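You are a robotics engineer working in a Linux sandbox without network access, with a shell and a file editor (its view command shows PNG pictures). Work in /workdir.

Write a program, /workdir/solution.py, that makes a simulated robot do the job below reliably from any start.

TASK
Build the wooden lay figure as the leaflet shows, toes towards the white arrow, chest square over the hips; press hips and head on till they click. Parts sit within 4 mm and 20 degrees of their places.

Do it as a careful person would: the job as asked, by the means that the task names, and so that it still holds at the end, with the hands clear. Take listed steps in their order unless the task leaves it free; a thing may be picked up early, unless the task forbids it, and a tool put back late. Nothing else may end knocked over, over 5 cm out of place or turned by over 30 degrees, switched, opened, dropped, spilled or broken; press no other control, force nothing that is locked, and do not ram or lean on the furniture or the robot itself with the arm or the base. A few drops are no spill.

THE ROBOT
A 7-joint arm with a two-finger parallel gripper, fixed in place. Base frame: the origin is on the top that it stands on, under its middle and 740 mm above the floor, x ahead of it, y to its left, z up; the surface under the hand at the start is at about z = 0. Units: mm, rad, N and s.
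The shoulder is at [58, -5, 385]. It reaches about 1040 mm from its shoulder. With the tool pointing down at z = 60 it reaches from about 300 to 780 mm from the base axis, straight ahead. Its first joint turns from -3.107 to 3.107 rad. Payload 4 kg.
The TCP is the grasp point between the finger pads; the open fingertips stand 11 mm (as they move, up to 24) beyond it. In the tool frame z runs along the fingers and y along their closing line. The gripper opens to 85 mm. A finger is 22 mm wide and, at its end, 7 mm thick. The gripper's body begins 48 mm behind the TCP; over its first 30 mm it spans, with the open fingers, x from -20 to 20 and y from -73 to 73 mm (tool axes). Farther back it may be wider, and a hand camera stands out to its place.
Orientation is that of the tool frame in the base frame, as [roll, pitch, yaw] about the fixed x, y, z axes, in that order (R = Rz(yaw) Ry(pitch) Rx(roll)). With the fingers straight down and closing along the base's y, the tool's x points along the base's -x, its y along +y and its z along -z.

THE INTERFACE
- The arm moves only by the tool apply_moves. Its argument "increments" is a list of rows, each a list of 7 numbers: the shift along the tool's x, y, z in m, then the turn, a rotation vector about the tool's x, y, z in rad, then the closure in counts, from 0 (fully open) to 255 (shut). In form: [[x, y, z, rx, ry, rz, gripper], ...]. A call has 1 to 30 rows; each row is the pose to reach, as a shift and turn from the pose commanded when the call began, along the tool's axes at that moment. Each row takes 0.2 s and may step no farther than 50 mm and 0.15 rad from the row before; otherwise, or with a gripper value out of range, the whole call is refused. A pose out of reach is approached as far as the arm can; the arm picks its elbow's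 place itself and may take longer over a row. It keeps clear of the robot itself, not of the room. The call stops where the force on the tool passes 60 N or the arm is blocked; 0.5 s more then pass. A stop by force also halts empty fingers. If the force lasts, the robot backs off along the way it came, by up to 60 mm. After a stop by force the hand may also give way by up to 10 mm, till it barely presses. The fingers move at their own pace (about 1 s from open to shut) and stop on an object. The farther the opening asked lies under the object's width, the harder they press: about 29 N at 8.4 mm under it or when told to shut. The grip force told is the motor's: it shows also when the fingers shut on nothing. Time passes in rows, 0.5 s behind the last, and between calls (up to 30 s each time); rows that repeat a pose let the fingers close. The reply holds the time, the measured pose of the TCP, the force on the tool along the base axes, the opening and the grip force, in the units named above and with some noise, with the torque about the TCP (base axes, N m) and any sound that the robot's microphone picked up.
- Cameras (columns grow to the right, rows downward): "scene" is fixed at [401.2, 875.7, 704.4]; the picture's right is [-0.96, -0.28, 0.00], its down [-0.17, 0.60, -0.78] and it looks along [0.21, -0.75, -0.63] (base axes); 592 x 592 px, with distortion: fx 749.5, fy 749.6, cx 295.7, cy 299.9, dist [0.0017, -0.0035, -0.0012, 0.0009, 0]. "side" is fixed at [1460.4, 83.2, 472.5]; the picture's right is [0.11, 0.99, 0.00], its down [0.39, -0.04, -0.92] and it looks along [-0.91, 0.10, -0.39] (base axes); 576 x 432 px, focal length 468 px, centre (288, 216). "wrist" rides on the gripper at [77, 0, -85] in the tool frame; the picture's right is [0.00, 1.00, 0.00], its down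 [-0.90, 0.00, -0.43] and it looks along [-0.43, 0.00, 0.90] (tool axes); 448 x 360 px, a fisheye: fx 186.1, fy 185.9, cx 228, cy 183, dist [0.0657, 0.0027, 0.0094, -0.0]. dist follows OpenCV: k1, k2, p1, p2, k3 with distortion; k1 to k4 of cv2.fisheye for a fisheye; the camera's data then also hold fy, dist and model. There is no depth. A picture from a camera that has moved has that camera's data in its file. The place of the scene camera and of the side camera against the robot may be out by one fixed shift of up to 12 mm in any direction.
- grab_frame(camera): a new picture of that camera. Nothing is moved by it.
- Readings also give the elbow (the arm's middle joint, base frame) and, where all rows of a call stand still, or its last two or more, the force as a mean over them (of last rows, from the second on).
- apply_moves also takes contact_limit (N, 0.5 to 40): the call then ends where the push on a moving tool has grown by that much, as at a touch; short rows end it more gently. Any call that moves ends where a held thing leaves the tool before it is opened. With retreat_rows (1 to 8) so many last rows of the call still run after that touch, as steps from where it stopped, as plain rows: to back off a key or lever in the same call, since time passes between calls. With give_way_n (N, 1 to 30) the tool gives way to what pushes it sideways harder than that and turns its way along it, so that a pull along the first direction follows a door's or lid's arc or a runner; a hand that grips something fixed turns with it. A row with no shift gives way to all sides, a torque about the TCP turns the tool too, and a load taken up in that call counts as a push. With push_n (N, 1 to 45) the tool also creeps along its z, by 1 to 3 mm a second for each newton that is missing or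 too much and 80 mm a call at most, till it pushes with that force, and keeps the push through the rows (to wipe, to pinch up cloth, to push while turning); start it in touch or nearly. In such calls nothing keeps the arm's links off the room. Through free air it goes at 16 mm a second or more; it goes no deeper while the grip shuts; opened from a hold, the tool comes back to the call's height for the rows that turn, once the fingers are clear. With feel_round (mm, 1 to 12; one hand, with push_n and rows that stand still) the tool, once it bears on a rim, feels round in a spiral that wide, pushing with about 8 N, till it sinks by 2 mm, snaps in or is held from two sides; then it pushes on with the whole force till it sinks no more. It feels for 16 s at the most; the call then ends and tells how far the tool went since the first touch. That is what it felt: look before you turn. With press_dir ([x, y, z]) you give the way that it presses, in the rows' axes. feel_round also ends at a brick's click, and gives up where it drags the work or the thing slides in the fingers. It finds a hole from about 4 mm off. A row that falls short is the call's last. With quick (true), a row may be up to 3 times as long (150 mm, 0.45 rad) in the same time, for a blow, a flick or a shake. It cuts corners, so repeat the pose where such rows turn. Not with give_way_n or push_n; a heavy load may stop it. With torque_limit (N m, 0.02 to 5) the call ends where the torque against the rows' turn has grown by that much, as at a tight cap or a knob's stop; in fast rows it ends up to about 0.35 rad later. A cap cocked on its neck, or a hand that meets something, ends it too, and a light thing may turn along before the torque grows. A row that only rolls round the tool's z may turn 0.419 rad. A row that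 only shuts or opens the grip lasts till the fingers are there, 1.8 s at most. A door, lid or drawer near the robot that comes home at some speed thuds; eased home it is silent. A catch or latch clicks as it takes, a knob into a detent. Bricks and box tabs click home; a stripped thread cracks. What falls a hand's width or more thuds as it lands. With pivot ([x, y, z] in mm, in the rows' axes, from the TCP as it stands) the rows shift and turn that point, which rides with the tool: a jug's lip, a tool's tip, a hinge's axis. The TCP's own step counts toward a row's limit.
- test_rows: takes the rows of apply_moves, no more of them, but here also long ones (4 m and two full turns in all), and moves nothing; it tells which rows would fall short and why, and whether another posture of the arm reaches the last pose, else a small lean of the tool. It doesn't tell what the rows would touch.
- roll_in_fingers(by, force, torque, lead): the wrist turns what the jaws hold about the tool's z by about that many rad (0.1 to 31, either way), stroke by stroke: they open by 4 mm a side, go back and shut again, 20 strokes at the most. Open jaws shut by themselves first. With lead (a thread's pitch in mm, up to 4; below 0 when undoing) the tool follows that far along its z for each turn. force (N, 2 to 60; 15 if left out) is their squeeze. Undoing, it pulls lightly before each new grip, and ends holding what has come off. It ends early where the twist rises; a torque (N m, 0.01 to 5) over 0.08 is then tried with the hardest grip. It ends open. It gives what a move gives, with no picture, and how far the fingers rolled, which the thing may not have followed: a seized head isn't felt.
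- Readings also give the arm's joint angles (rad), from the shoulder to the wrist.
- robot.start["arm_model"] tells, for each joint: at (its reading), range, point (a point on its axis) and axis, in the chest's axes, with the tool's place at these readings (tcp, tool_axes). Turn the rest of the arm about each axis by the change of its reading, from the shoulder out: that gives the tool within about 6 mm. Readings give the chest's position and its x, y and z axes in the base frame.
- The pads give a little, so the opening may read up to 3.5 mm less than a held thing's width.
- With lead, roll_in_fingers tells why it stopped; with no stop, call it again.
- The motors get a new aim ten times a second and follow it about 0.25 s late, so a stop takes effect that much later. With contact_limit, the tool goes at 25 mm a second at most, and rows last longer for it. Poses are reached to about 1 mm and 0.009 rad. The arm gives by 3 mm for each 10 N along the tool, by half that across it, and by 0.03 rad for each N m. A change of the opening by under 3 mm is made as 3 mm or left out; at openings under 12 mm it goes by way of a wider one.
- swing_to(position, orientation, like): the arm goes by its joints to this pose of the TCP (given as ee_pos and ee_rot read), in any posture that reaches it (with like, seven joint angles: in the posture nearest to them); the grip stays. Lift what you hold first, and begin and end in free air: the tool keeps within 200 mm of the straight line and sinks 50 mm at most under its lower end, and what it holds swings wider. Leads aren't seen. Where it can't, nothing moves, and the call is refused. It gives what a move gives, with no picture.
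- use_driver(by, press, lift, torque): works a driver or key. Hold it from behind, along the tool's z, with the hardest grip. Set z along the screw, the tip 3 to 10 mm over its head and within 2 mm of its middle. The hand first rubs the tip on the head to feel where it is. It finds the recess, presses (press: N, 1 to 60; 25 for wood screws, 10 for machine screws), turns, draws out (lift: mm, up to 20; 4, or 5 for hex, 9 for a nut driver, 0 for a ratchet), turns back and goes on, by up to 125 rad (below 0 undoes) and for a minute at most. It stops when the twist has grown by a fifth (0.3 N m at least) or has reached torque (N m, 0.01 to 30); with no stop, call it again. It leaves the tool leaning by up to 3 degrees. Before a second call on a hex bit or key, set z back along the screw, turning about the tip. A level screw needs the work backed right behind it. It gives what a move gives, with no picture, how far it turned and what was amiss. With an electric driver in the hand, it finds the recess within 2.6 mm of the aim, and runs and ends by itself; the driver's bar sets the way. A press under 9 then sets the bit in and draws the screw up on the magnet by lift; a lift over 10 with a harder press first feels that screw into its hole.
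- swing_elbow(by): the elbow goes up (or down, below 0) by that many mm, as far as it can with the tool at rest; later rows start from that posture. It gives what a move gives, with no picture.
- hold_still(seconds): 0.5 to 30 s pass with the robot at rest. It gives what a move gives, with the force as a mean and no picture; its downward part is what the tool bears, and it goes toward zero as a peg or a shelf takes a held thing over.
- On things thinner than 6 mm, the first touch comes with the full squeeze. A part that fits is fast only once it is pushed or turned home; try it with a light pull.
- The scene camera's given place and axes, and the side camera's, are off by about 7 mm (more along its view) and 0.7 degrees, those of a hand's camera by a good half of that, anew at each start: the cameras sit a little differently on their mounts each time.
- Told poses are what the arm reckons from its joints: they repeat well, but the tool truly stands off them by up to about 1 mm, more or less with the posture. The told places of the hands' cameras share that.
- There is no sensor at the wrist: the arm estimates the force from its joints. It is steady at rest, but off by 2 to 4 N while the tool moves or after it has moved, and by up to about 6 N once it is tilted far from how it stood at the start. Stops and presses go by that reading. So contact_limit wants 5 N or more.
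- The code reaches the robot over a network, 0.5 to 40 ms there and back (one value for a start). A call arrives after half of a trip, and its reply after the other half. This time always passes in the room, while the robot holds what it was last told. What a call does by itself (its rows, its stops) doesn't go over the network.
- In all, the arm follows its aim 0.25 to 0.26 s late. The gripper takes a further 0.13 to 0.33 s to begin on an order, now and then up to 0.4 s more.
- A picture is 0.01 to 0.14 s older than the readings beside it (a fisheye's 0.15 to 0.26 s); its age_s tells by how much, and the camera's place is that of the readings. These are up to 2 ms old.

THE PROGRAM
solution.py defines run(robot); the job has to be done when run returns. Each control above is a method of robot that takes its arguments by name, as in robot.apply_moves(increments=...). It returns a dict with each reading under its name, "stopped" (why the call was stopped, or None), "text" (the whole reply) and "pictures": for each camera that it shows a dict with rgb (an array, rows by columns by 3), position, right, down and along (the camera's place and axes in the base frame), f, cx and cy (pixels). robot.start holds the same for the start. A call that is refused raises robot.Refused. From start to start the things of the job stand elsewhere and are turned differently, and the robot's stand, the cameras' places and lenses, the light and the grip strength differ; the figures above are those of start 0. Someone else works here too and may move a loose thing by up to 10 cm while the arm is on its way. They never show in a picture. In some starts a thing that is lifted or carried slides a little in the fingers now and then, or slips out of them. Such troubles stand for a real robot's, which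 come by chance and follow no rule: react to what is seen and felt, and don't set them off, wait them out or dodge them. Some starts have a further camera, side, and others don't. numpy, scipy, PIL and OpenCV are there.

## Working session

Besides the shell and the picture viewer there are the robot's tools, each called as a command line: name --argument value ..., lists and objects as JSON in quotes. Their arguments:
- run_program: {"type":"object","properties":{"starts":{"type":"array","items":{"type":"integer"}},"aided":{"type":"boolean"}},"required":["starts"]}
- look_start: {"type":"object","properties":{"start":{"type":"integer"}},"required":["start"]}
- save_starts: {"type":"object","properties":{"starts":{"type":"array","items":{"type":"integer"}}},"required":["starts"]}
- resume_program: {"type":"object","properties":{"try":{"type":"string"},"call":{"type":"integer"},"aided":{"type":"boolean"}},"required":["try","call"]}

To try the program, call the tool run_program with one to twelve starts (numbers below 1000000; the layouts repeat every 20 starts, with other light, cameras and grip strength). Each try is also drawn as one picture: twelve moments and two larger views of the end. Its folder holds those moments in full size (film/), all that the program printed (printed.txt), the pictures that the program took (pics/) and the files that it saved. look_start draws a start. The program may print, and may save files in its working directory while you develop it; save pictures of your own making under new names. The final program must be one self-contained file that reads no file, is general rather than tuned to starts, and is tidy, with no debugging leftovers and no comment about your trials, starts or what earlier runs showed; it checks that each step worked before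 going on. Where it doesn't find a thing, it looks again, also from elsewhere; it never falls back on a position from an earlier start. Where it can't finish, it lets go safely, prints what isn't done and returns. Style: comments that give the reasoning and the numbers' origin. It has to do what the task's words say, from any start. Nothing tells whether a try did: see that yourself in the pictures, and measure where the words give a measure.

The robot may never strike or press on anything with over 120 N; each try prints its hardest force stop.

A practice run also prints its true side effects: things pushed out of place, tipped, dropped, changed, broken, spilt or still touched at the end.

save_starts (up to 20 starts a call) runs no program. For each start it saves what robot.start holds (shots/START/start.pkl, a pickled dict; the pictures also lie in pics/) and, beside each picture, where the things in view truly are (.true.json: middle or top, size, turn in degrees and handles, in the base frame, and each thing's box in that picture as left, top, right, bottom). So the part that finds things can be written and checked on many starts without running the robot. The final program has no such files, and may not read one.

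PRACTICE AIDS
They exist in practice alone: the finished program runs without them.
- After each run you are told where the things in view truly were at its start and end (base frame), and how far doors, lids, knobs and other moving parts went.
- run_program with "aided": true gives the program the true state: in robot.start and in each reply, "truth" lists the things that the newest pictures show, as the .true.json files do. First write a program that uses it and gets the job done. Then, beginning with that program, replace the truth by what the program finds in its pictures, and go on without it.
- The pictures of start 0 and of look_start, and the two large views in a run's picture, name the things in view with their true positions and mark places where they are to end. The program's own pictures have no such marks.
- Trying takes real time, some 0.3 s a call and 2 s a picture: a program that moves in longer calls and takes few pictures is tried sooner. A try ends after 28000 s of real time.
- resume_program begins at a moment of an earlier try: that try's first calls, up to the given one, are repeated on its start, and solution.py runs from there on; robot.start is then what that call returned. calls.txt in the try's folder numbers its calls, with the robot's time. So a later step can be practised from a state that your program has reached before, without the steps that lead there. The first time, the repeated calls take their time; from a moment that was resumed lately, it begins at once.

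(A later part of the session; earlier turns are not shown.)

```bash
cd /workdir; cat src/e_view.py src/f_room.py
```

```text
# --------------------------------------------------------------------------
# Pictures, and fitting shapes to them
# --------------------------------------------------------------------------

# The wrist camera's told place in the tool frame.
MOUNT = axes([-0.9026, 0, -0.4304], [-0.4304, 0, 0.9026], [76.85, 0, -84.66])


class Mounting:
    """How a camera truly sits against its told place; all its pictures share this."""

    def __init__(self):
        self.error = np.eye(4)


class View:
    """One picture. For the wrist camera, width is the hand's opening, since the hand shows in it."""

    def __init__(self, picture, mounting, width=None):
        self.rgb, self.mounting, self.width = np.ascontiguousarray(picture["rgb"]), mounting, width
        told = np.column_stack([picture[name] for name in ("right", "down", "along")])
        self.told = frame(Rotation.from_matrix(told).as_matrix(), picture["position"])
        self.tool = self.told @ inv(MOUNT)
        self.focal = np.array([picture["f"], picture.get("fy", picture["f"])], float)
        self.centre = np.array([picture["cx"], picture["cy"]], float)
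        self.fisheye = picture.get("model") == "fisheye"
        self.lens = np.array(picture.get("dist", np.zeros(5)), float)
        self.field = self.maps = None
        self.carried = []  # the part in the hand, where it was for this picture
        lab = cv2.cvtColor(self.rgb.astype(np.float32) / 255, cv2.COLOR_RGB2Lab)
        # Shading changes lightness more than colour, so colour counts double.
        self.lab = cv2.GaussianBlur(lab, (0, 0), 0.6) * np.float32([1, 2, 2])

    @property
    def pose(self):
        return self.told @ self.mounting.error

    @property
    def eye(self):
        return self.pose[:3, 3]

    def pixels(self, local):
        """Where points given in the camera's frame show in the picture."""
        k, flat = self.lens, np.linalg.norm(local[..., :2], axis=-1, keepdims=True) + 1e-9
        if self.fisheye:
            t = np.arctan2(flat, local[..., 2:])
            xy = local[..., :2] / flat * t * (1 + t ** 2 * (k[0] + t ** 2 * (k[1] + t ** 2 * (k[2] + t ** 2 * k[3]))))
        else:
            xy = local[..., :2] / np.maximum(local[..., 2:], 1e-3)
            r2 = np.minimum(np.sum(xy ** 2, -1, keepdims=True), 1)
            xy = xy * (1 + r2 * (k[0] + r2 * k[1]) + 2 * (xy @ k[[3, 2]])[..., None]) + r2 * k[[3, 2]]
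        return xy * self.focal + self.centre

    def project(self, points):
        return self.pixels(apply(inv(self.pose), points))

    def shows(self, points, border=3):
        """Whether the points lie in the picture and are not behind the hand."""
        uv = self.project(points)
        seen = ((uv > border) & (uv < np.array(self.rgb.shape[1::-1]) - 1 - border)).all(-1)
        if self.fisheye:
            seen &= np.linalg.norm(uv - self.centre, axis=-1) < 0.48 * self.rgb.shape[1] - border
        if self.width is not None:
            seen[seen] = ~behind_hand(apply(inv(self.tool), self.eye), apply(inv(self.tool), points[seen]), self.width)
        return seen

    def open_field(self):
        """A mask of the pixels that show the room, not the lens's rim or the hand."""
        if self.field is None:
            self.field = np.ones(self.rgb.shape[:2], np.uint8)
            if self.fisheye:
                self.field[:] = 0
                cv2.circle(self.field, tuple(map(int, self.centre)), int(0.48 * self.rgb.shape[1]), 1, -1)
            if self.width is not None:
                for low, high in hand_boxes(self.width)[:10]:
                    uv = self.project(apply(self.tool, box_points(low - 2, high + 2, 15)))
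                    cv2.fillConvexPoly(self.field, cv2.convexHull(uv.astype(np.int32)), 0)
            self.field = self.field > 0
        return self.field

    def silhouette(self, points):
        """A mask of the pixels that the convex solid through these points covers."""
        rays = unit(apply(inv(self.pose), points))
        mask = np.zeros(self.rgb.shape[:2], np.uint8)
        cv2.fillConvexPoly(mask, cv2.convexHull(np.int32(self.pixels(rays) * 8)), 1, shift=3)
        return mask > 0

    def sample(self, image, uv):
        """The image's values at a two-dimensional array of pixel places."""
        uv = uv.astype(np.float32)
        return cv2.remap(image, uv[..., 0], uv[..., 1], cv2.INTER_LINEAR, borderMode=cv2.BORDER_REPLICATE)

    def find_edges(self, uv, normals, reach):
        """For each line through uv along its normal: how far off the best edge lies (px), and its strength."""
        offsets = np.arange(-reach - 1, reach + 1.1, 0.5)
        lines = uv[:, None] + offsets[:, None] * normals[:, None]
        aside = 0.7 * normals[:, None, ::-1] * [1, -1]
        colour = (self.sample(self.lab, lines + aside) + self.sample(self.lab, lines - aside)) / 2
        slope, offsets = np.linalg.norm(colour[:, 2:] - colour[:, :-2], axis=2), offsets[1:-1]
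        peak = (slope[:, 1:-1] >= slope[:, :-2]) & (slope[:, 1:-1] > slope[:, 2:])
        worth = peak * np.sqrt(slope[:, 1:-1]) * np.exp(-(offsets[1:-1] / reach) ** 2)
        rows, best = np.arange(len(uv)), worth.argmax(1) + 1
        before, top, after = (slope[rows, best + i] for i in (-1, 0, 1))
        fine = np.clip(0.5 * (before - after) / np.minimum(before - 2 * top + after, -1e-6), -1, 1)
        return offsets[best] + 0.5 * fine, top * (worth.max(1) > 0)

    def find_hole(self, uv, radius, reach):
        """The middle of the dark spot of about this radius (px) within reach of uv, or None."""
        half = int(reach + 3 * radius + 3)
        middle = np.round(uv)
        around = grid(*[np.arange(-half, half + 1)] * 2)[:, ::-1].reshape(2 * half + 1, -1, 2)
        red = self.sample(self.rgb[..., 0], middle + around).astype(np.float32)
        size = 2 * int(1.5 * radius + 1.5) + 1
        filled = cv2.morphologyEx(red, cv2.MORPH_CLOSE, cv2.getStructuringElement(cv2.MORPH_ELLIPSE, (size, size)))
        dark = (filled - red) / (filled + 10)
        score = cv2.GaussianBlur(dark, (0, 0), radius / 2) * (np.linalg.norm(around, axis=2) < reach + 1)
        best = np.unravel_index(score.argmax(), score.shape)
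        if score[best] < 0.28:
            return None
        weight = np.maximum(dark - 0.3 * dark[best], 0) * (np.linalg.norm(around - around[best], axis=2) < radius + 2.5)
        return middle + np.tensordot(weight, around, 2) / weight.sum()


def behind_hand(eye, points, width):
    """Whether the fingers or the palm lie between eye and the points (all in the tool frame)."""
    boxes = hand_boxes(width)[:10] + [[-1.0], [1.0]]
    rays = points - eye
    rays = np.where(np.abs(rays) < 1e-6, 1e-6, rays)
    ends = (boxes - eye)[None] / rays[:, None, None]
    enter, leave = ends.min(2).max(2), ends.max(2).min(2)
    return ((enter < leave) & (enter < 1) & (leave > 0)).any(1)


class Body:
    """A shape at a pose."""

    def __init__(self, kind, pose):
        self.kind, self.shape, self.pose = kind, SHAPES[kind], pose
        self.seen = 0  # how many points of its outline the last fit's pictures showed

    @property
    def middle(self):
        return apply(self.pose, self.shape.middle)

    def cloud(self):
        return apply(self.pose, self.shape.points)

    def hides(self, eye, points, colours=""):
        back = inv(self.pose)
        return self.shape.hides(apply(back, eye), apply(back, points), colours)

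    def outline(self, view, others=(), spacing=2.0):
        """The visible outline in a picture: points, outward normals, and each point's colour."""
        eye, found = apply(inv(self.pose), view.eye), []
        for loft in list(self.shape.lofts) + list(self.shape.marks):
            points, normals = loft.outline(eye, spacing / view.focal[0])
            free = ~self.shape.hides(eye, points + 0.8 * normals, loft.colour)
            found.append((points[free], normals[free], np.full(free.sum(), loft.colour)))
        points, normals, colours = map(np.concatenate, zip(*found))
        points, normals = apply(self.pose, points), normals @ self.pose[:3, :3].T
        seen = view.shows(points)
        for other in [*others, *view.carried]:
            if other is not self:
                seen[seen] = ~other.hides(view.eye, points[seen] + normals[seen], colours[seen])
        return points[seen], normals[seen], colours[seen]

    def measure(self, view, others, reach):
        """Compare the body with a picture.

        Gives rows of (point, direction in the picture, miss along it in px, weight, px by which it
        shifts if the body swells by 1 mm), and how much of the outline has an edge within a pixel.
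        """
        points, normals, colours = self.outline(view, others)
        if len(points) < 8:
            return np.zeros((0, 8)), (0, 0)
        uv = view.project(points)
        swell = (view.project(points + 0.1 * normals) - uv) / 0.1
        across = unit(swell)
        miss, strength = view.find_edges(uv, across, reach)
        # Neighbouring points err alike (shading, a slightly wrong shape), so each counts for little.
        weight = np.clip((strength - 1.5) / 6, 0, 1) * np.where(colours == "steel", 0.6, 1.0)
        rows = [np.column_stack([points, across, miss, weight, np.linalg.norm(swell, axis=1)])]
        wood = colours != "steel"
        tally = np.sum((np.abs(miss) < 1) * np.clip((strength - 1) / 3, 0, 1) * wood), wood.sum()
        for mouth, outward in self.shape.holes:
            mouth, outward = apply(self.pose, [mouth]), self.pose[:3, :3] @ outward
            radius = BORE * view.focal[0] / np.linalg.norm(view.eye - mouth)
            rim = mouth + outward + 4 * np.vstack([self.pose[:3, :2].T, -self.pose[:3, :2].T])
            if (radius < 1.4 or angle(outward, view.eye - mouth[0]) > 1.05 or not view.shows(rim).all()
                    or any(other.hides(view.eye, rim).any() for other in [self, *others, *view.carried])):
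                continue
            spot = view.find_hole(view.project(mouth[0]), radius, reach)
            if spot is not None:
                rows.append(np.column_stack([mouth[[0, 0]], np.eye(2), spot - view.project(mouth[0]), [30, 30], [0, 0]]))
        return np.vstack(rows), tally


class Group:
    """Bodies that are fitted as one rigid thing."""

    def __init__(self, bodies):
        self.bodies, self.shape = bodies, bodies[0].shape

    @property
    def pose(self):
        return self.bodies[0].pose

    @pose.setter
    def pose(self, pose):
        move = pose @ inv(self.pose)
        for body in self.bodies:
            body.pose = move @ body.pose

    @property
    def middle(self):
        return self.bodies[0].middle

    def measure(self, view, others, reach):
        rows, tallies = zip(*[body.measure(view, others, reach) for body in self.bodies])
        return np.vstack(rows), np.sum(tallies, 0)


def pixel_slopes(view, rows):
    """How the measured direction of each row changes as its point moves (px per mm, base axes)."""
    uv = view.project(rows[:, :3])
    return np.column_stack([np.sum((view.project(rows[:, :3] + 0.05 * e) - uv) * rows[:, 3:5], 1) / 0.05
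                            for e in np.eye(3)])


def fit(bodies, views, others=(), reaches=(6, 4, 3, 2, 2), doubt=(10, 0.3), hold=None, mounting=None):
    """Move the bodies till their outlines and holes agree with the pictures.

    doubt (mm, rad) is how far off the present poses may be. hold(body) may give further rows
    (slopes against the body's shift and turn, and the miss), such as that it rests on the table.
    With a mounting, that camera's error is fitted too. Gives each body's share of matched outline.
    """
    first = [body.pose for body in bodies]
    size = 7 * len(bodies) + 6
    for reach in reaches:
        slopes, misses, weights, tallies = [np.zeros((0, size))], [[]], [[]], np.zeros((len(bodies), 2))
        for i, body in enumerate(bodies):
            for view in views:
                rows, tally = body.measure(view, others, reach)
                tallies[i] += tally
                g = pixel_slopes(view, rows)
                J = np.zeros((len(rows), size))
                J[:, 7 * i:7 * i + 7] = np.hstack([g, np.cross(rows[:, :3] - body.middle, g), rows[:, 7:]])
                if view.mounting is mounting:
                    R = view.pose[:3, :3]
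                    J[:, -6:] = -np.hstack([g @ R, np.cross(rows[:, :3] - view.eye, g) @ R])
                slopes.append(J), misses.append(rows[:, 5]), weights.append(rows[:, 6])
        J, miss, weight = map(np.concatenate, (slopes, misses, weights))
        A, b = np.zeros((size, size)), np.zeros(size)
        for i, body in enumerate(bodies):
            own = slice(7 * i, 7 * i + 6)
            back = np.concatenate([apply(first[i], body.shape.middle) - body.middle, rotvec(first[i] @ inv(body.pose))])
            rows = np.column_stack([np.eye(6), back]) / np.repeat(doubt, 3)[:, None]
            if hold:
                rows = np.vstack([rows, hold(body)])
            A[own, own], b[own] = rows[:, :6].T @ rows[:, :6], rows[:, :6].T @ rows[:, 6]
            # Blur and shading make outlines look 0.3 mm too wide or narrow, which must not pass for distance.
            A[own.stop, own.stop] = 0.3 ** -2
        A[-6:, -6:] = np.diag(np.repeat([5.0, 0.01], 3) ** -2)
        step = np.zeros(size)
        for scale in np.geomspace(reach, max(0.5, reach / 5), 6):
            w = weight / (1 + ((miss - J @ step) / scale) ** 2) ** 2
            step = np.linalg.solve(A + J.T @ (J * w[:, None]), b + J.T @ (miss * w))
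        for body, move in zip(bodies, step[:-6].reshape(-1, 7)):
            body.pose = shift(move[:3]) @ turn(move[3:6], body.middle) @ body.pose
        if mounting:
            mounting.error = mounting.error @ shift(step[-6:-3]) @ turn(step[-3:])
    for body, tally in zip(bodies, tallies):
        body.seen = tally[1]
    return tallies[:, 0] / np.maximum(tallies[:, 1], 1)


# --------------------------------------------------------------------------
# Keeping clear, and moving
# --------------------------------------------------------------------------

CUBE = grid([0, 1], [0, 1], [0, 1])


class Room:
    """What stands on the table, as clouds of points, and how far the robot is from it."""

    def __init__(self, kinematics):
        self.kin = kinematics
        # The robot's own mounting plate and mast.
        self.clouds = {"robot": np.vstack([box_points([-105, -175, 0], [115, 210, 105], 20),
                                           box_points([-95, 135, 105], [-45, 185, 900], 25)])}
        self.board = self.stand = None

    def ground(self, points, rim=0.0):
        """Height of the table, the board or the stand's disc under the points; rim widens the board."""
        points = np.asarray(points, float)
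        if self.board is None:
            return np.full(points.shape[:-1], BOARD_TOP)
        local = apply(inv(self.board.pose), points)[..., :2]
        height = np.where((np.abs(local) < BOARD_HALF + rim).all(-1), BOARD_TOP, 0.0)
        return np.where(np.linalg.norm(points[..., :2] - self.stand.pose[:2, 3], axis=-1) < DISC_RADIUS, DISC_TOP, height)

    def points(self, skip=()):
        return np.vstack([cloud for name, cloud in self.clouds.items() if name not in skip])

    def note(self, *bodies):
        for body in bodies:
            self.clouds[body] = body.cloud()

    @staticmethod
    def around(points, spots):
        """The points that a hand working at one of the spots could meet; far ones are thinned out."""
        distance = cKDTree(spots).query(points)[0]
        return np.vstack([points[distance < 70], thin(points[(distance >= 70) & (distance < 290)], 5.0)])

    @staticmethod
    def gap(poses, boxes, points, enough=20.0, too_close=-np.inf):
        """Least distance (up to enough) of boxes that ride with the poses from the points."""
        least = enough
        low, high = boxes[:, 0].min(0) - enough, boxes[:, 1].max(0) + enough
        for T in np.reshape(poses, (-1, 4, 4)):
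            local = (points - T[:3, 3]) @ T[:3, :3]
            local = local[((local > low) & (local < high)).all(1)]
            if len(local):
                least = min(least, box_gap(local, boxes).min())
            if least < too_close:
                break
        return least

    def floor_gaps(self, poses, boxes):
        """For each pose, the least height of the boxes' corners over the board or the table."""
        corners = (boxes[:, None, 0] + CUBE * (boxes[:, None, 1] - boxes[:, None, 0])).reshape(-1, 3)
        poses = np.reshape(poses, (-1, 4, 4))
        corners = corners @ poses[:, :3, :3].transpose(0, 2, 1) + poses[:, None, :3, 3]
        return (corners[..., 2] - self.ground(corners, 1.0)).min(1)

    def floor_gap(self, poses, boxes):
        return self.floor_gaps(poses, boxes).min()

    def arm_gap(self, q, points):
        """Least distance of the links, taken as 100 mm thick, from the points and the table."""
        T, joints, _ = self.kin.forward(q)
        chain = np.concatenate([joints[:, [3, 5]], (T[:, :3, 3] - 175 * T[:, :3, 2])[:, None]], 1)
        spots = np.concatenate([chain[:, i] + s * (chain[:, i + 1] - chain[:, i])
                                for i in (0, 1) for s in np.linspace(0, 1, 8)])
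        tall = points[points[:, 2] > spots[:, 2].min() - 100]
        return min(cKDTree(tall).query(spots)[0].min() if len(tall) else 100, spots[:, 2].min() - BOARD_TOP) - 50
```

```bash
cd /workdir; cat src/g_drive.py src/h_find.py
```

```text
def closure_for(width):
    """The closure in counts that gives this opening: 0 is 85 mm, 255 is shut."""
    return int(np.clip(round((85.1 - width) / 0.332), 0, 255))


class Driver:
    """Moves the arm clear of what the room holds, works the fingers and takes pictures."""

    CLEAR = 10.0  # mm kept round the hand and its load on the way between places

    def __init__(self, robot):
        self.robot, self.reading = robot, robot.start
        self.kin = Kinematics(robot.start)
        self.room = Room(self.kin)
        self.mountings = {camera: Mounting() for camera in ("wrist", "scene", "side")}
        self.closure, self.clicks, self.random = 0, 0, np.random.default_rng(0)
        self.load = np.zeros((0, 2, 3))  # boxes round the held part, in the tool frame
        self.aim, self.drift = self.told, np.eye(4)

    @property
    def joints(self):
        return np.array(self.reading["joint angles"], float)

    @property
    def width(self):
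        return float(self.reading["gripper_width"])

    @property
    def told(self):
        return frame(Rotation.from_euler("xyz", self.reading["ee_rot"]).as_matrix(), self.reading["ee_pos"])

    @property
    def tool(self):
        """The tool's pose. The camera's told place is the finer reading, so the last picture trims it."""
        return self.told @ self.drift

    def boxes(self):
        return np.concatenate([hand_boxes(self.width), self.load])

    def call(self, control, **arguments):
        """Work one of the robot's controls; keep the readings, and count the clicks that were heard."""
        self.reading = control(**arguments)
        self.clicks += bool(re.search(r"^heard:.*(click|snap)", self.reading["text"], re.MULTILINE))

    def rest(self):
        self.call(self.robot.hold_still, seconds=0.5)

    def look(self, camera="wrist"):
        """A picture, after a rest that is longer than a picture's age."""
        self.rest()
        picture = self.robot.grab_frame(camera=camera)["pictures"][camera]
        if camera != "wrist":
            return View(picture, self.mountings[camera])
        view = View(picture, self.mountings[camera], self.width)
        self.drift = inv(self.told) @ view.tool
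        return view

    def grip(self, width):
        self.closure = closure_for(width)
        self.move(np.zeros((1, 6)))

    def move(self, rows, **options):
        """Run rows of (shift in mm, turn); tells whether something stopped them."""
        increments = [[*map(float, row[:3] / 1000), *map(float, row[3:]), self.closure] for row in rows]
        self.call(self.robot.apply_moves, increments=increments, **options)
        stopped = self.reading["stopped"] is not None
        self.aim = self.aim @ frame(turn(rows[-1][3:])[:3, :3], rows[-1][:3])
        # Rows count from the commanded pose, which the arm follows in steps of 1 mm and 0.009 rad.
        # Keeping track of it saves adding that error twice; after a stop it is no longer known.
        miss = inv(self.aim) @ self.told
        if stopped or "push_n" in options or np.linalg.norm(miss[:3, 3]) > 2.5 or np.linalg.norm(rotvec(miss)) > 0.025:
            self.aim = self.told
        return stopped

    def glide(self, goal, step=30.0, **options):
        """A straight move with rows of at most step mm; tells whether something stopped it."""
        way = inv(self.aim @ self.drift) @ goal
        way = np.concatenate([way[:3, 3], rotvec(way)])
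        count = int(np.clip(np.ceil(max(np.linalg.norm(way[:3]) / step, np.linalg.norm(way[3:]) / 0.12)), 1, 30))
        return self.move(np.outer(np.arange(1, count + 1) / count, way), **options)

    def nudge(self, offset, **options):
        """A straight move by this offset (base axes) from where the tool is aimed."""
        return self.glide(shift(offset) @ self.aim @ self.drift, **options)

    def push_down(self, most):
        """Press with a growing force till a click is heard or the force is most; then ease off.

        The arm gives twice as much along the tool as across it, so a leaning tool has to aim
        that much more along itself, or it would shove the loose stand aside.
        """
        start, idle, clicks = self.told, self.reading["force"][2], self.clicks
        way = np.append(unit(-start[2, :3] * [1, 1, 2]), np.zeros(3))
        sent = sunk = 0.0
        # The click is some 3 mm away; a hand that sinks twice as far is sliding off.
        while self.clicks == clicks and self.reading["force"][2] - idle < most and sunk < 6.5 and sent < 16:
            self.move([way])
            sent, sunk = sent + 1, (inv(start) @ self.told)[:3, 3] @ way[:3]
            note("  push", sent, sunk, self.reading["force"][2] - idle, self.clicks - clicks)
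        self.move([-(sent - sunk + 0.3) * way])
        self.aim = self.told

    def get_clear(self):
        """Rise gently till the hand is clear of everything, as a route needs it to be."""
        for _ in range(5):
            gap = min(self.room.gap(self.tool, self.boxes(), self.room.points()), self.room.floor_gap(self.tool, self.boxes()))
            if gap > 3 or self.nudge(20 * Z, contact_limit=10):
                return

    def track(self, q, poses):
        """The postures that follow the poses from q on, or None where the arm can't."""
        postures = []
        for goal in poses:
            found, arrived = self.kin.solve(goal, q)
            if not arrived[0] or np.abs(found[0] - q).max() > 1.0:
                return None
            q = found[0]
            postures.append(q)
        return np.array(postures)

    def free(self, a, b, points, margin):
        """Whether the swing from posture a to b is clear."""
        ends = self.kin.forward([a, (a + b) / 2, b])[0]
        way = np.linalg.norm(np.diff(ends[:, :3, 3], axis=0), axis=1).sum()
        q = np.linspace(a, b, int(max(way / 12, np.abs(a - b).max() / 0.08)) + 2)
        poses, boxes = self.kin.forward(q)[0], self.boxes()
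        return (self.room.floor_gap(poses, boxes) > margin and self.room.arm_gap(q, points) > margin
                and self.room.gap(poses, boxes, points, margin + 1, margin) > margin)

    def route(self, goal):
        """Postures to swing through to reach the posture goal: straight, or over what is in the way."""
        points, ends = self.room.points(), np.array([self.joints, goal])
        poses = self.kin.forward(ends)[0]
        # An end that is itself close to something sets the margin for the leg that touches it.
        margins = [min(self.CLEAR, 0.7 * min(self.room.gap(T, self.boxes(), points), self.room.floor_gap(T, self.boxes())))
                   for T in poses]
        if margins[1] < 1.0:
            return None
        if min(margins) > 0.6 * self.CLEAR and self.free(*ends, points, min(margins)):
            return [goal]
        for height in sorted({*(poses[:, 2, 3].max() + 40, poses[:, 2, 3].min() + 60), 200, 290, 380, 470}):
            legs = [self.climb(q, T, height, points, margin) for q, T, margin in zip(ends, poses, margins)]
            if all(legs) and self.free(legs[0][-1], legs[1][-1], points, min(self.CLEAR, 1.4 * max(margins))):
                return legs[0][1:] + legs[1][::-1]
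        return None

    def climb(self, q, T, height, points, margin):
        """A clear way from posture q up to a TCP height: straight up, or drawn in towards the robot."""
        rise = height - T[2, 3]
        if rise < 5:
            return [q]
        inward = -unit(T[:3, 3] * [1, 1, 0])
        for way in (Z, Z + 0.6 * inward, Z - 0.5 * T[:3, 2], Z - 0.6 * inward):
            top = self.track(q, [shift(way / way[2] * rise * s) @ T for s in (0.33, 0.67, 1)])
            if top is not None and self.free(q, top[-1], points, margin):
                return [q, top[-1]]
        return None

    def swing(self, route):
        """Swing through the postures, in steps short enough for the robot's limits on a swing's path."""
        for goal in route:
            begin = self.joints
            if np.abs(goal - begin).max() < 0.004:
                continue
            for count in range(int(np.ceil(np.abs(goal - begin).max() / 1.3)), 30):
                q = np.linspace(begin, goal, 2 * count + 1)
                spots = self.kin.forward(q)[0][:, :3, 3]
                bow = spots[1::2] - (spots[:-1:2] + spots[2::2]) / 2
                if np.linalg.norm(bow, axis=1).max() < 100 and bow[:, 2].min() > -30:
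                    break
            for posture in q[2::2]:
                self.swing_to(posture)

    def swing_to(self, posture):
        """One swing; where the robot refuses it, the same way in halves."""
        T = self.kin.forward(posture)[0][0]
        try:
            self.call(self.robot.swing_to, position=T[:3, 3].tolist(), like=posture.tolist(),
                      orientation=Rotation.from_matrix(T[:3, :3]).as_euler("xyz").tolist())
        except self.robot.Refused as refusal:
            if np.abs(posture - self.joints).max() < 0.15:
                raise Trouble(f"the robot refused a swing ({refusal})") from None
            self.swing_to((self.joints + posture) / 2)
            self.swing_to(posture)
        self.aim = T
        if self.reading["stopped"] or np.linalg.norm(self.tool[:3, 3] - T[:3, 3]) > 10:
            self.aim = self.told
            raise Trouble(f"a swing ended early ({self.reading['stopped']})")

    def effort(self, q):
        """What speaks against postures: the way there, and their strain."""
        return 0.3 * np.abs(q - self.joints) @ [1.5, 1.5, 0.7, 1, 0.6, 0.8, 0.4] + self.kin.strain(q)

    def go_to_any(self, choices, tries=12):
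        """Swing to the best of the (cost, tool pose) choices that is clear and in reach; tells if one was."""
        self.get_clear()
        points, boxes, found = self.room.points(), self.boxes(), []
        for cost, T in sorted(choices, key=lambda choice: choice[0]):
            if len(found) >= tries or (found and cost > min(found)[0]):
                break
            if self.room.floor_gap(T, boxes) > self.CLEAR and self.room.gap(T, boxes, points) > self.CLEAR:
                q = self.kin.postures(T)
                if len(q):
                    efforts = self.effort(q)
                    found.append((cost + efforts.min(), q[efforts.argmin()].tolist()))
        for _, q in sorted(found):
            route = self.route(np.array(q))
            if route:
                self.swing(route)
                return True
        return False


# --------------------------------------------------------------------------
# Finding things in pictures
# --------------------------------------------------------------------------

def log_colour(view, blur):
    return np.log(cv2.GaussianBlur(view.rgb.astype(np.float32), (0, 0), blur) + 8)


def on_picture(view, image, points):
    """The image's values where the points show; NaN outside the picture and where the hand is."""
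    uv = view.project(points)
    cols, rows = np.moveaxis(np.round(uv).astype(int), -1, 0)
    height, width = image.shape[:2]
    inside = (cols >= 0) & (cols < width) & (rows >= 0) & (rows < height)
    cols, rows = cols * inside, rows * inside
    values = image[rows, cols].astype(np.float32)
    values[~(inside & view.open_field()[rows, cols])] = np.nan
    return values


def find_board(views):
    """The grey board: the rectangle of its size along whose edges the table outside is redder than the inside."""
    cell = 6.0
    size, (long, wide) = 330, np.round(BOARD_HALF / cell).astype(int)
    ticks = (np.arange(size) - size // 2) * cell
    centre = np.array([450.0, 0.0])  # the field covers all that the arm reaches ahead of it
    flat = grid(ticks, ticks).reshape(size, size, 2)
    points = np.dstack([flat + centre, np.full((size, size), BOARD_TOP)])
    maps = [on_picture(view, log_colour(view, 1.0) @ np.float32([1, 0, -1]), points) for view in views]
    best = (-np.inf, None)
    for yaw in np.arange(0, np.pi, 0.04):
        source = (flat @ turn(Z * yaw)[:2, :2].T / cell + size // 2).astype(np.float32)
        score = 0
        for red in maps:
            red = cv2.remap(red, source[..., 1], source[..., 0], cv2.INTER_NEAREST, borderValue=np.nan)
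            for axis, reach, length in ((0, long, wide), (1, wide, long)):
                rise = np.clip(np.nan_to_num(np.roll(red, -2, axis) - np.roll(red, 2, axis)), -0.25, 0.25)
                rise = ndimage.uniform_filter1d(rise, 2 * length, 1 - axis) * np.sqrt(length)
                score = score + np.roll(rise, -reach, axis) - np.roll(rise, reach, axis)
        spot = np.unravel_index(score.argmax(), score.shape)
        if score[spot] > best[0]:
            best = (score[spot], shift([*centre, 0]) @ turn(Z * yaw) @ shift([*flat[spot], 0]))
    return Body("board", best[1])


def find_stand(views, board):
    """The stand: a dark disc on the board, with a white arrow 40 mm from its middle."""
    xs, ys = (np.arange(-half, half, 2.0) for half in BOARD_HALF)
    points = apply(board.pose, grid(xs, ys, [DISC_TOP])).reshape(len(xs), len(ys), 3)
    maps = np.array([on_picture(view, log_colour(view, 0.5)[..., 2], points) for view in views])
    maps -= np.nanmedian(maps, (1, 2), keepdims=True)
    light = np.nansum(maps, 0) / np.maximum(np.isfinite(maps).sum(0), 1)
    radius = 2 * np.linalg.norm(grid(*[np.arange(-35, 36)] * 2), axis=1).reshape(71, 71)
    disc, ring = radius < 52, (radius > 60) & (radius < 70)
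    darker = cv2.filter2D(np.clip(light, -0.7, 0.2), -1, ring / ring.sum() - disc / disc.sum())
    white = ndimage.gaussian_filter(light, 2) - ndimage.median_filter(light, 21)
    yaws = np.arange(0, 2 * np.pi, 0.05)
    scores = np.array([darker + 0.5 * np.roll(white, np.round(20 * heading(yaw + np.pi / 2)[:2]).astype(int), (0, 1))
                       for yaw in yaws])[:, 27:-27, 27:-27]
    k, i, j = np.unravel_index(scores.argmax(), scores.shape)
    return Body("stand", board.pose @ shift([xs[i + 27], ys[j + 27], 0]) @ turn(Z * yaws[k]))


def orient_board(views, board):
    """Turn the board's frame so that the wooden holder stands where its shape has it."""
    def match(pose):
        return fit([Body("holder", pose)], views, reaches=(6, 4, 2), doubt=(5, 0.01))[0]
    board.pose = max(board.pose, board.pose @ turn(Z * np.pi), key=match)


def upright(body, slack=0.001):
    """A hold for fit: the body leans by about slack rad at most."""
    return np.column_stack([np.eye(6)[3:5], np.cross(body.pose[:3, 2], Z)[:2]]) / slack


def standing(body):
    """A hold for fit: the body is upright, and its origin lies on the table to a third of a mm."""
    return np.vstack([upright(body), 3 * np.append(np.eye(6)[2], -body.pose[2, 3])])


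def find_leaflet(views, board):
    """The leaflet behind the board: the leaning sheet whose margin is whiter than what lies round it."""
    rim = np.vstack([grid(np.linspace(-200, 200, 9), [0]), grid([-210, 210], np.linspace(0.05, 0.9, 5)),
                     grid(np.linspace(-200, 200, 5), [1])])
    out = np.column_stack([np.trunc(rim[:, 0] / 210), np.trunc(2 * rim[:, 1] - 1)])
    face = np.array([X, [0, 139, 265]])
    blues = [log_colour(view, 0.8)[..., 2] for view in views]
    best, places = np.array([0, 220, 0]), grid(np.arange(-300, 301, 15), np.arange(-100, 121, 10), np.arange(-0.5, 0.51, 0.05))
    for reach in (14.0, 6.0):
        places = best + places
        score = 0
        cos, sin = np.cos(places[:, 2:]), np.sin(places[:, 2:])
        sides = []
        for side in (-reach, reach):
            x, y, z = ((rim + side * out * [1, 1 / 300]) @ face).T
            sides.append(apply(board.pose, np.stack([places[:, :1] + cos * x - sin * y,
                                                     places[:, 1:2] + sin * x + cos * y, z + 0 * cos], -1)))
        for view, blue in zip(views, blues):
            step = on_picture(view, blue, sides[0]) - on_picture(view, blue, sides[1])
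            score = score + np.clip(np.nan_to_num(step), -0.5, 0.5).sum(1)
        best, places = places[score.argmax()], grid(np.arange(-20, 21, 4), np.arange(-16, 17, 4), np.arange(-0.08, 0.081, 0.016))
    return Body("leaflet", board.pose @ shift([*best[:2], 0]) @ turn(Z * best[2]))
```

```bash
cd /workdir; cat src/i_parts.py src/k_survey.py
```

```text
# --------------------------------------------------------------------------
# Finding the parts: carve out where the pictures agree on wood, try shapes in it, fit their outlines
# --------------------------------------------------------------------------

def colour_maps(view, board):
    """Two maps from 0 to 1: how much each pixel looks like wood, and like yellow cloth.

    Wood is told from what it lies on, the board or the table, whose colour there is taken
    from the pixels round about. Shadows only darken, so they count for nothing.
    """
    if view.maps is None:
        # Plain differences suit bright pictures, and ratios suit shade.
        logs = log_colour(view, 0.7)
        levels = np.exp(logs)
        tones = np.dstack([levels[..., 1], levels[..., 0] - levels[..., 2], logs[..., :1] - logs[..., [2, 1]]])
        on_board, around = (view.silhouette(apply(board.pose, box_points([*-half, 9], [*half, 9], 20)))
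                            for half in (BOARD_HALF, BOARD_HALF + [130, 80]))
        inner, outer = (how(np.uint8(on_board), np.ones((5, 5))) > 0 for how in (cv2.erode, cv2.dilate))
        wood = np.ones(on_board.shape, np.float32)
        # With each background go the rises of the four tones at which a pixel is surely wood.
        for own, applies, sure in ((inner, wood > 0, [999, 42, 0.3, 9]), (around & ~outer, ~inner, [52, 55, 0.3, 0.14])):
            own = own & view.open_field()
            back = usual = np.median(tones[own], 0) if own.sum() > 100 else np.zeros(4)
            for slack in (1.5, 1.0, 0.7, 0.7):
                plain = np.float32(own & (np.abs((tones - back) / sure) < slack).all(2))[::4, ::4, None]
                sums = ndimage.gaussian_filter(np.dstack([tones[::4, ::4] * plain, plain]), (6, 6, 0))
                back = cv2.resize((sums[..., :4] + 1e-4 * usual) / (sums[..., 4:] + 1e-4), wood.shape[::-1])
            wood[applies] = np.minimum(wood, np.clip(((tones - back) / sure).max(2), 0, 1))[applies]
        # Yellow has its green nearer to its red than wood has.
        yellow = np.uint8((logs @ [-1, 2, -1] > 0.36) | (levels @ [-1, 2, -1] > 42))
        yellow = cv2.morphologyEx(yellow, cv2.MORPH_OPEN, np.ones((9, 9)))
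        yellow = ndimage.binary_fill_holes(cv2.morphologyEx(yellow, cv2.MORPH_CLOSE, np.ones((15, 15))))
        view.maps = np.dstack([wood * ~yellow, yellow])
    return view.maps


def carve(views, board, points, channel):
    """For each point, how far the pictures agree that wood (0) or cloth (1) shows there; near ones count more."""
    total, weights, count = np.zeros((3, len(points)))
    for view in views:
        value = on_picture(view, colour_maps(view, board)[..., channel], points)
        weight = np.isfinite(value) / np.sum((points - view.eye) ** 2, 1) ** 1.5
        total, weights, count = total + weight * np.nan_to_num(value), weights + weight, count + (weight > 0)
    return np.where(count > 1, total / (weights + 1e-30), 0)


class Volume:
    """Where the pictures agree on wood, in a box (low and high x and y in the board's frame)."""

    CELL = 3.0

    def __init__(self, views, room, low, high, known):
        self.room, board = room, room.board
        ticks = [np.arange(a, b, self.CELL) for a, b in zip([*low, 0], [*high, 84])]
        self.place = board.pose @ shift([*low, 0])
        points = apply(board.pose, grid(*ticks))
        wood = carve(views, board, points, 0) * (points[:, 2] > room.ground(points) - 1)
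        self.points, self.wood = points, wood.reshape([len(t) for t in ticks])
        self.floor = points[::len(ticks[2])].copy()
        self.floor[:, 2] = room.ground(self.floor)
        for body in known:
            self.remove(body)

    def remove(self, body):
        """Take out the wood that this body accounts for."""
        wood = self.wood.reshape(-1)
        near = np.flatnonzero((wood > 0.3) & (np.linalg.norm(self.points - body.middle, axis=1) < body.shape.radius + 5))
        points = self.points[near]
        wood[near[(cKDTree(body.cloud()).query(points)[0] < 3) | body.shape.inside(apply(inv(body.pose), points))]] = 0.3

    def at(self, points, order):
        cells = apply(inv(self.place), points) / self.CELL
        return ndimage.map_coordinates(self.wood, np.moveaxis(cells, -1, 0), order=order, cval=0.3)

    def agreement(self, shape, poses, order=1):
        """For each pose: how much more wood there is just inside the shape than just outside."""
        inside, outside = (points @ poses[:, :3, :3].transpose(0, 2, 1) + poses[:, None, :3, 3] for points in shape.probes)
        aloft = outside[..., 2] > self.room.ground(outside) + 2
        return (self.at(inside, order) ** 2).mean(1) - 0.6 * (self.at(outside, order) ** 2 * aloft).sum(1) / (aloft.sum(1) + 1)

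    def guesses(self, kind, count):
        """The likeliest distinct poses of a kind of part."""
        shape, poses = SHAPES[kind], []
        for rest in rest_poses(kind):
            # The thickest place of the part is tried on every column that shows wood at its height.
            core = apply(rest, shape.core)
            spots = self.floor[self.at(self.floor + core[2] * Z, 1) > 0.62][::2]
            upright = kind in ROUND and abs(rest[2, 2]) > 0.9
            for yaw in np.arange(0, 2 * np.pi, 9 if upright else 6 / shape.radius):
                tried = np.tile(turn(Z * yaw) @ shift(-core * [1, 1, 0]) @ rest, (len(spots), 1, 1))
                tried[:, :3, 3] += spots
                poses.append(tried)
        poses = np.concatenate(poses)
        scores = np.concatenate([self.agreement(shape, some, 0) for some in np.array_split(poses, len(poses) // 4000 + 1)])
        found = []
        while len(found) < count and len(scores) and scores.max() > 0.15:
            best = poses[scores.argmax()]
            found.append(self.polish(shape, best))
            scores[pose_gap(kind, best, poses) < 0.3 * shape.radius] = 0
        return found

    def polish(self, shape, pose):
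        """Climb to the best pose nearby, in all six directions."""
        for size in (3, 3, 3, 3, 2, 2, 2, 1, 1, 1):
            middle = apply(pose, shape.middle)
            steps = size * np.vstack([np.zeros(6), np.eye(6), -np.eye(6)])
            tried = np.array([shift(step[:3]) @ turn(step[3:] / shape.radius, middle) @ pose for step in steps])
            pose = tried[self.agreement(shape, tried).argmax()]
        return pose


def pose_gap(kind, pose, poses):
    """How far the ends of a part lie apart between poses; turns that leave it looking the same don't count."""
    shape = SHAPES[kind]
    ends = shape.middle + shape.half * np.vstack([np.eye(3), -np.eye(3)])[[2, 5] if kind in ROUND else slice(None)]
    gaps = [np.linalg.norm(ends @ poses[..., :3, :3].swapaxes(-1, -2) + poses[..., None, :3, 3] - apply(pose @ twin, ends),
                           axis=-1).max(-1) for twin in TWINS.get(kind, [np.eye(4)])]
    return np.min(gaps, 0)


def nearest_views(views, point, count):
    seeing = [view for view in views if view.shows(point[None], 12)[0]]
    return sorted(seeing, key=lambda view: np.linalg.norm(view.eye - point))[:count]


def rivals(body):
    """Poses that fill nearly the same room as the body's, and so may be mistaken for it."""
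    def over(about):
        return [turn(np.pi * axis, about) for axis in (X, Y)]
    if body.kind == "arm":
        others = [shift(Z * slide) @ end @ turn(Z * roll, 17.3 * X) for slide in (-6, 0, 6) for roll in (0, np.pi)
                  for end in (np.eye(4), turn(np.pi * X, -41 * Z))]
    elif body.kind == "shin":
        others = [turn(Z * roll) for roll in np.arange(1, 6) * np.pi / 3]
    elif body.kind in ("head", "ball"):
        others = [turn(tilt * heading(k * np.pi / 2), body.shape.core[2] * Z) for tilt in (0.35, 0.8) for k in range(4)]
    else:
        others = over(body.shape.core[2] * Z if body.kind == "hips" else body.shape.middle)[:1]
    return [Body(body.kind, body.pose @ other) for other in others]


def best_fit(body, views, others):
    """Fit the body and its rivals to the pictures, and keep the pose that matches best."""
    before = body.pose
    for _ in range(2):
        tried = [body] + rivals(body)
        matches = [fit([one], views, others, (4, 3, 2, 2), (4, 0.2))[0] for one in tried]
        best = int(np.argmax(np.add(matches, 0.01 * (np.arange(len(tried)) == 0))))
        body.pose, body.match = tried[best].pose, matches[best]
        if best == 0:
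            break
    body.pose = nearest_alike(body.kind, body.pose, before)
    return body


def tidy(part):
    """Give a round part the frame that rest_poses would: the ball's z axis up, and a lying one's y axis up."""
    if part.kind == "ball" and part.pose[2, 2] < 0:
        part.pose = part.pose @ TWINS["ball"][1]
    if part.kind in ROUND and abs(part.pose[2, 2]) < 0.99:
        part.pose = axes(Z, part.pose[:3, 2], part.pose[:3, 3])
    return part


def find_parts(views, room, low, high, wanted, known, passes=3):
    """The wanted parts (a list of kinds) that are found in the box; each further pass takes a poorer match."""
    volume, found, wanted = Volume(views, room, low, high, known), [], list(wanted)
    # Small parts fit inside large ones, so the large and the plain cases are taken out first.
    for good, count in ((0.88, 4), (0.75, 8), (0.55, 12))[:passes]:
        for kind in ("chest", "hips", "shin", "thigh", "head", "arm", "ball"):
            while kind in wanted:
                tried = [Body(kind, pose) for pose in volume.guesses(kind, count)]
                for body in tried:
                    body.match = fit([body], nearest_views(views, body.middle, 5), known + found, (4, 3, 2, 2), (4, 0.2))[0]
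                    body.filled = volume.agreement(body.shape, body.pose[None])[0]
                tried = [body for body in tried if body.match > good and body.filled > 0.15]
                if not tried:
                    break
                best = max(tried, key=lambda body: body.match + 0.5 * body.filled)
                found.append(tidy(best_fit(best, nearest_views(views, best.middle, 5), known + found)))
                volume.remove(found[-1])
                wanted.remove(kind)
    return found


def find_cloth(views, board):
    """Points all over the yellow shirts, which are under 70 mm high, and a low rim of 16 mm for the board under them."""
    ticks = np.arange(-680, 681, 8.0), np.arange(-230, 380, 8.0), np.arange(6, 71, 8.0)
    points = apply(board.pose, grid(*ticks))
    cloth = carve(views, board, points, 1).reshape([len(t) for t in ticks]) > 0.7
    # Cloth lies on the table, so nothing counts that has no cloth under it.
    cloth &= ndimage.binary_opening(cloth[..., :3].any(2), np.ones((3, 3)))[..., None]
    cloth = np.flip(np.logical_or.accumulate(np.flip(cloth, 2), 2), 2)
    cloth[..., 0] = ndimage.binary_dilation(cloth[..., 0], np.ones((5, 5)))
    return points[(cloth & ~ndimage.binary_erosion(cloth)).ravel()]


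# --------------------------------------------------------------------------
# Looking the table over
# --------------------------------------------------------------------------

def camera_poses(eye, target, rolls=12, dips=(0.0, 0.25, 0.5)):
    """Tool poses that put the wrist camera at eye and show target, clear of the fingers.

    A dip shows the target that far above the picture's middle. Gives (dip, pose) pairs.
    """
    straight = axes(X if abs(unit(target - eye)[0]) < 0.9 else Y, target - eye, eye)
    return [(dip, straight @ turn(Z * roll) @ turn(-X * dip) @ inv(MOUNT))
            for roll in np.arange(rolls) * 2 * np.pi / rolls for dip in dips]


class Survey:
    """Looks the table over: the board, the stand, what is in the way, and the camera's own mounting."""

    def __init__(self, driver):
        self.driver, self.room = driver, driver.room
        self.views = []
        self.holder, self.pins = Body("holder", np.eye(4)), Body("pins", np.eye(4))

    def view_from(self, eye, target, prefer=None):
        """Take a picture of target from eye, or from as near to eye as the arm gets."""
        for nearer in (0, 50, 110):
            moved = eye + nearer * (0.3 * Z - unit(eye * [1, 1, 0]))
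            choices = [(0.5 * abs(dip - 0.3) + 0.3 * angle(T[:3, 2], -Z) + (prefer(T) if prefer else 0), T)
                       for dip, T in camera_poses(moved, target)]
            if self.driver.go_to_any(choices):
                self.views.append(self.driver.look())
                return self.views[-1]
        return None

    def find_board(self):
        driver, room = self.driver, self.room
        # Till the leaflet is found, nothing below its height of 265 mm counts as free.
        room.clouds["unseen"] = grid(span(150, 1000, 15), span(-600, 900, 15), [268])
        driver.glide(shift(Z * max(0, 335 - driver.tool[2, 3])) @ driver.tool)
        self.views.append(driver.look())
        self.scene = driver.look("scene")
        board = find_board([self.scene, *self.views])
        for x in (-130, 130):
            self.view_from(apply(board.pose, [x, 0, 430]), apply(board.pose, [x / 2, 0, 0]))
        board = find_board([self.scene, *self.views])
        wrist = driver.mountings["wrist"]
        fit([board], self.views, reaches=(8, 6, 4, 3), hold=standing, mounting=wrist)
        orient_board(self.views, board)
        self.stand = find_stand(self.views[1:], board)
        fit([self.stand, board], self.views, reaches=(4, 3, 2), hold=standing, mounting=wrist)
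        self.board = room.board = board
        room.stand = self.stand
        self.leaflet = find_leaflet([self.scene, *self.views], board)
        del room.clouds["unseen"]
        # Till the parts and the cloth are found, nothing below their height counts as free.
        room.clouds["unseen"] = apply(board.pose, grid(span(-650, 650, 15), span(-250, 350, 15), [115]))
        self.note_fixtures()

    def note_fixtures(self):
        self.holder.pose = self.pins.pose = self.board.pose
        self.room.note(self.holder, self.pins, self.stand, self.leaflet)
        rim = box_points([*-BOARD_HALF, BOARD_TOP], [*BOARD_HALF, BOARD_TOP], 3)
        self.room.clouds["rim"] = apply(self.board.pose, rim[np.isclose(np.abs(rim[:, :2]), BOARD_HALF).any(1)])

    def calibrate(self):
        """See the stand from four sides, the hand rolled and tilted differently each time."""
        middle, wrist = apply(self.stand.pose, 60 * Z), self.driver.mountings["wrist"]
        for k in range(4):
            side = self.stand.pose[:3, :3] @ heading(np.pi / 4 + k * np.pi / 2)
            self.view_from(middle + 120 * side + 180 * Z, middle, lambda T: 1.5 * angle(T[:3, 0], side))
        fit([self.stand, self.board], self.views, hold=standing, mounting=wrist)

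    def around(self, spot):
        """Pictures of a spot and 150 mm round it, from four sides."""
        views = [self.view_from(spot * [1, 1, 0] + 90 * heading(k * np.pi / 2) + 250 * Z, spot) for k in range(4)]
        return [view for view in views if view]

    def overview(self, length=350, back=105, front=-125):
        """Pictures from 285 mm up, in two rows along the board, by default to 30 mm past its ends."""
        spots = [(x, y) for y, way in ((back, -1), (front, 1)) for x in way * span(-length, length, 175)]
        views = [self.view_from(apply(self.board.pose, [x, y, 285]), apply(self.board.pose, [0.85 * x, 0.6 * y, 0]))
                 for x, y in spots]
        return [view for view in views if view]

    def first_look(self):
        """Find all that stands on the table but the parts; gives the pictures in which to look for those."""
        self.find_board()
        far = len(self.views)
        self.calibrate()
        self.overview()
        fit([self.stand, self.board], self.views, reaches=(3, 2, 2), hold=standing, mounting=self.driver.mountings["wrist"])
        self.note_fixtures()
        self.room.clouds["cloth"] = find_cloth(self.views[far:], self.board)
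        del self.room.clouds["unseen"]
        return self.views[far:]
```

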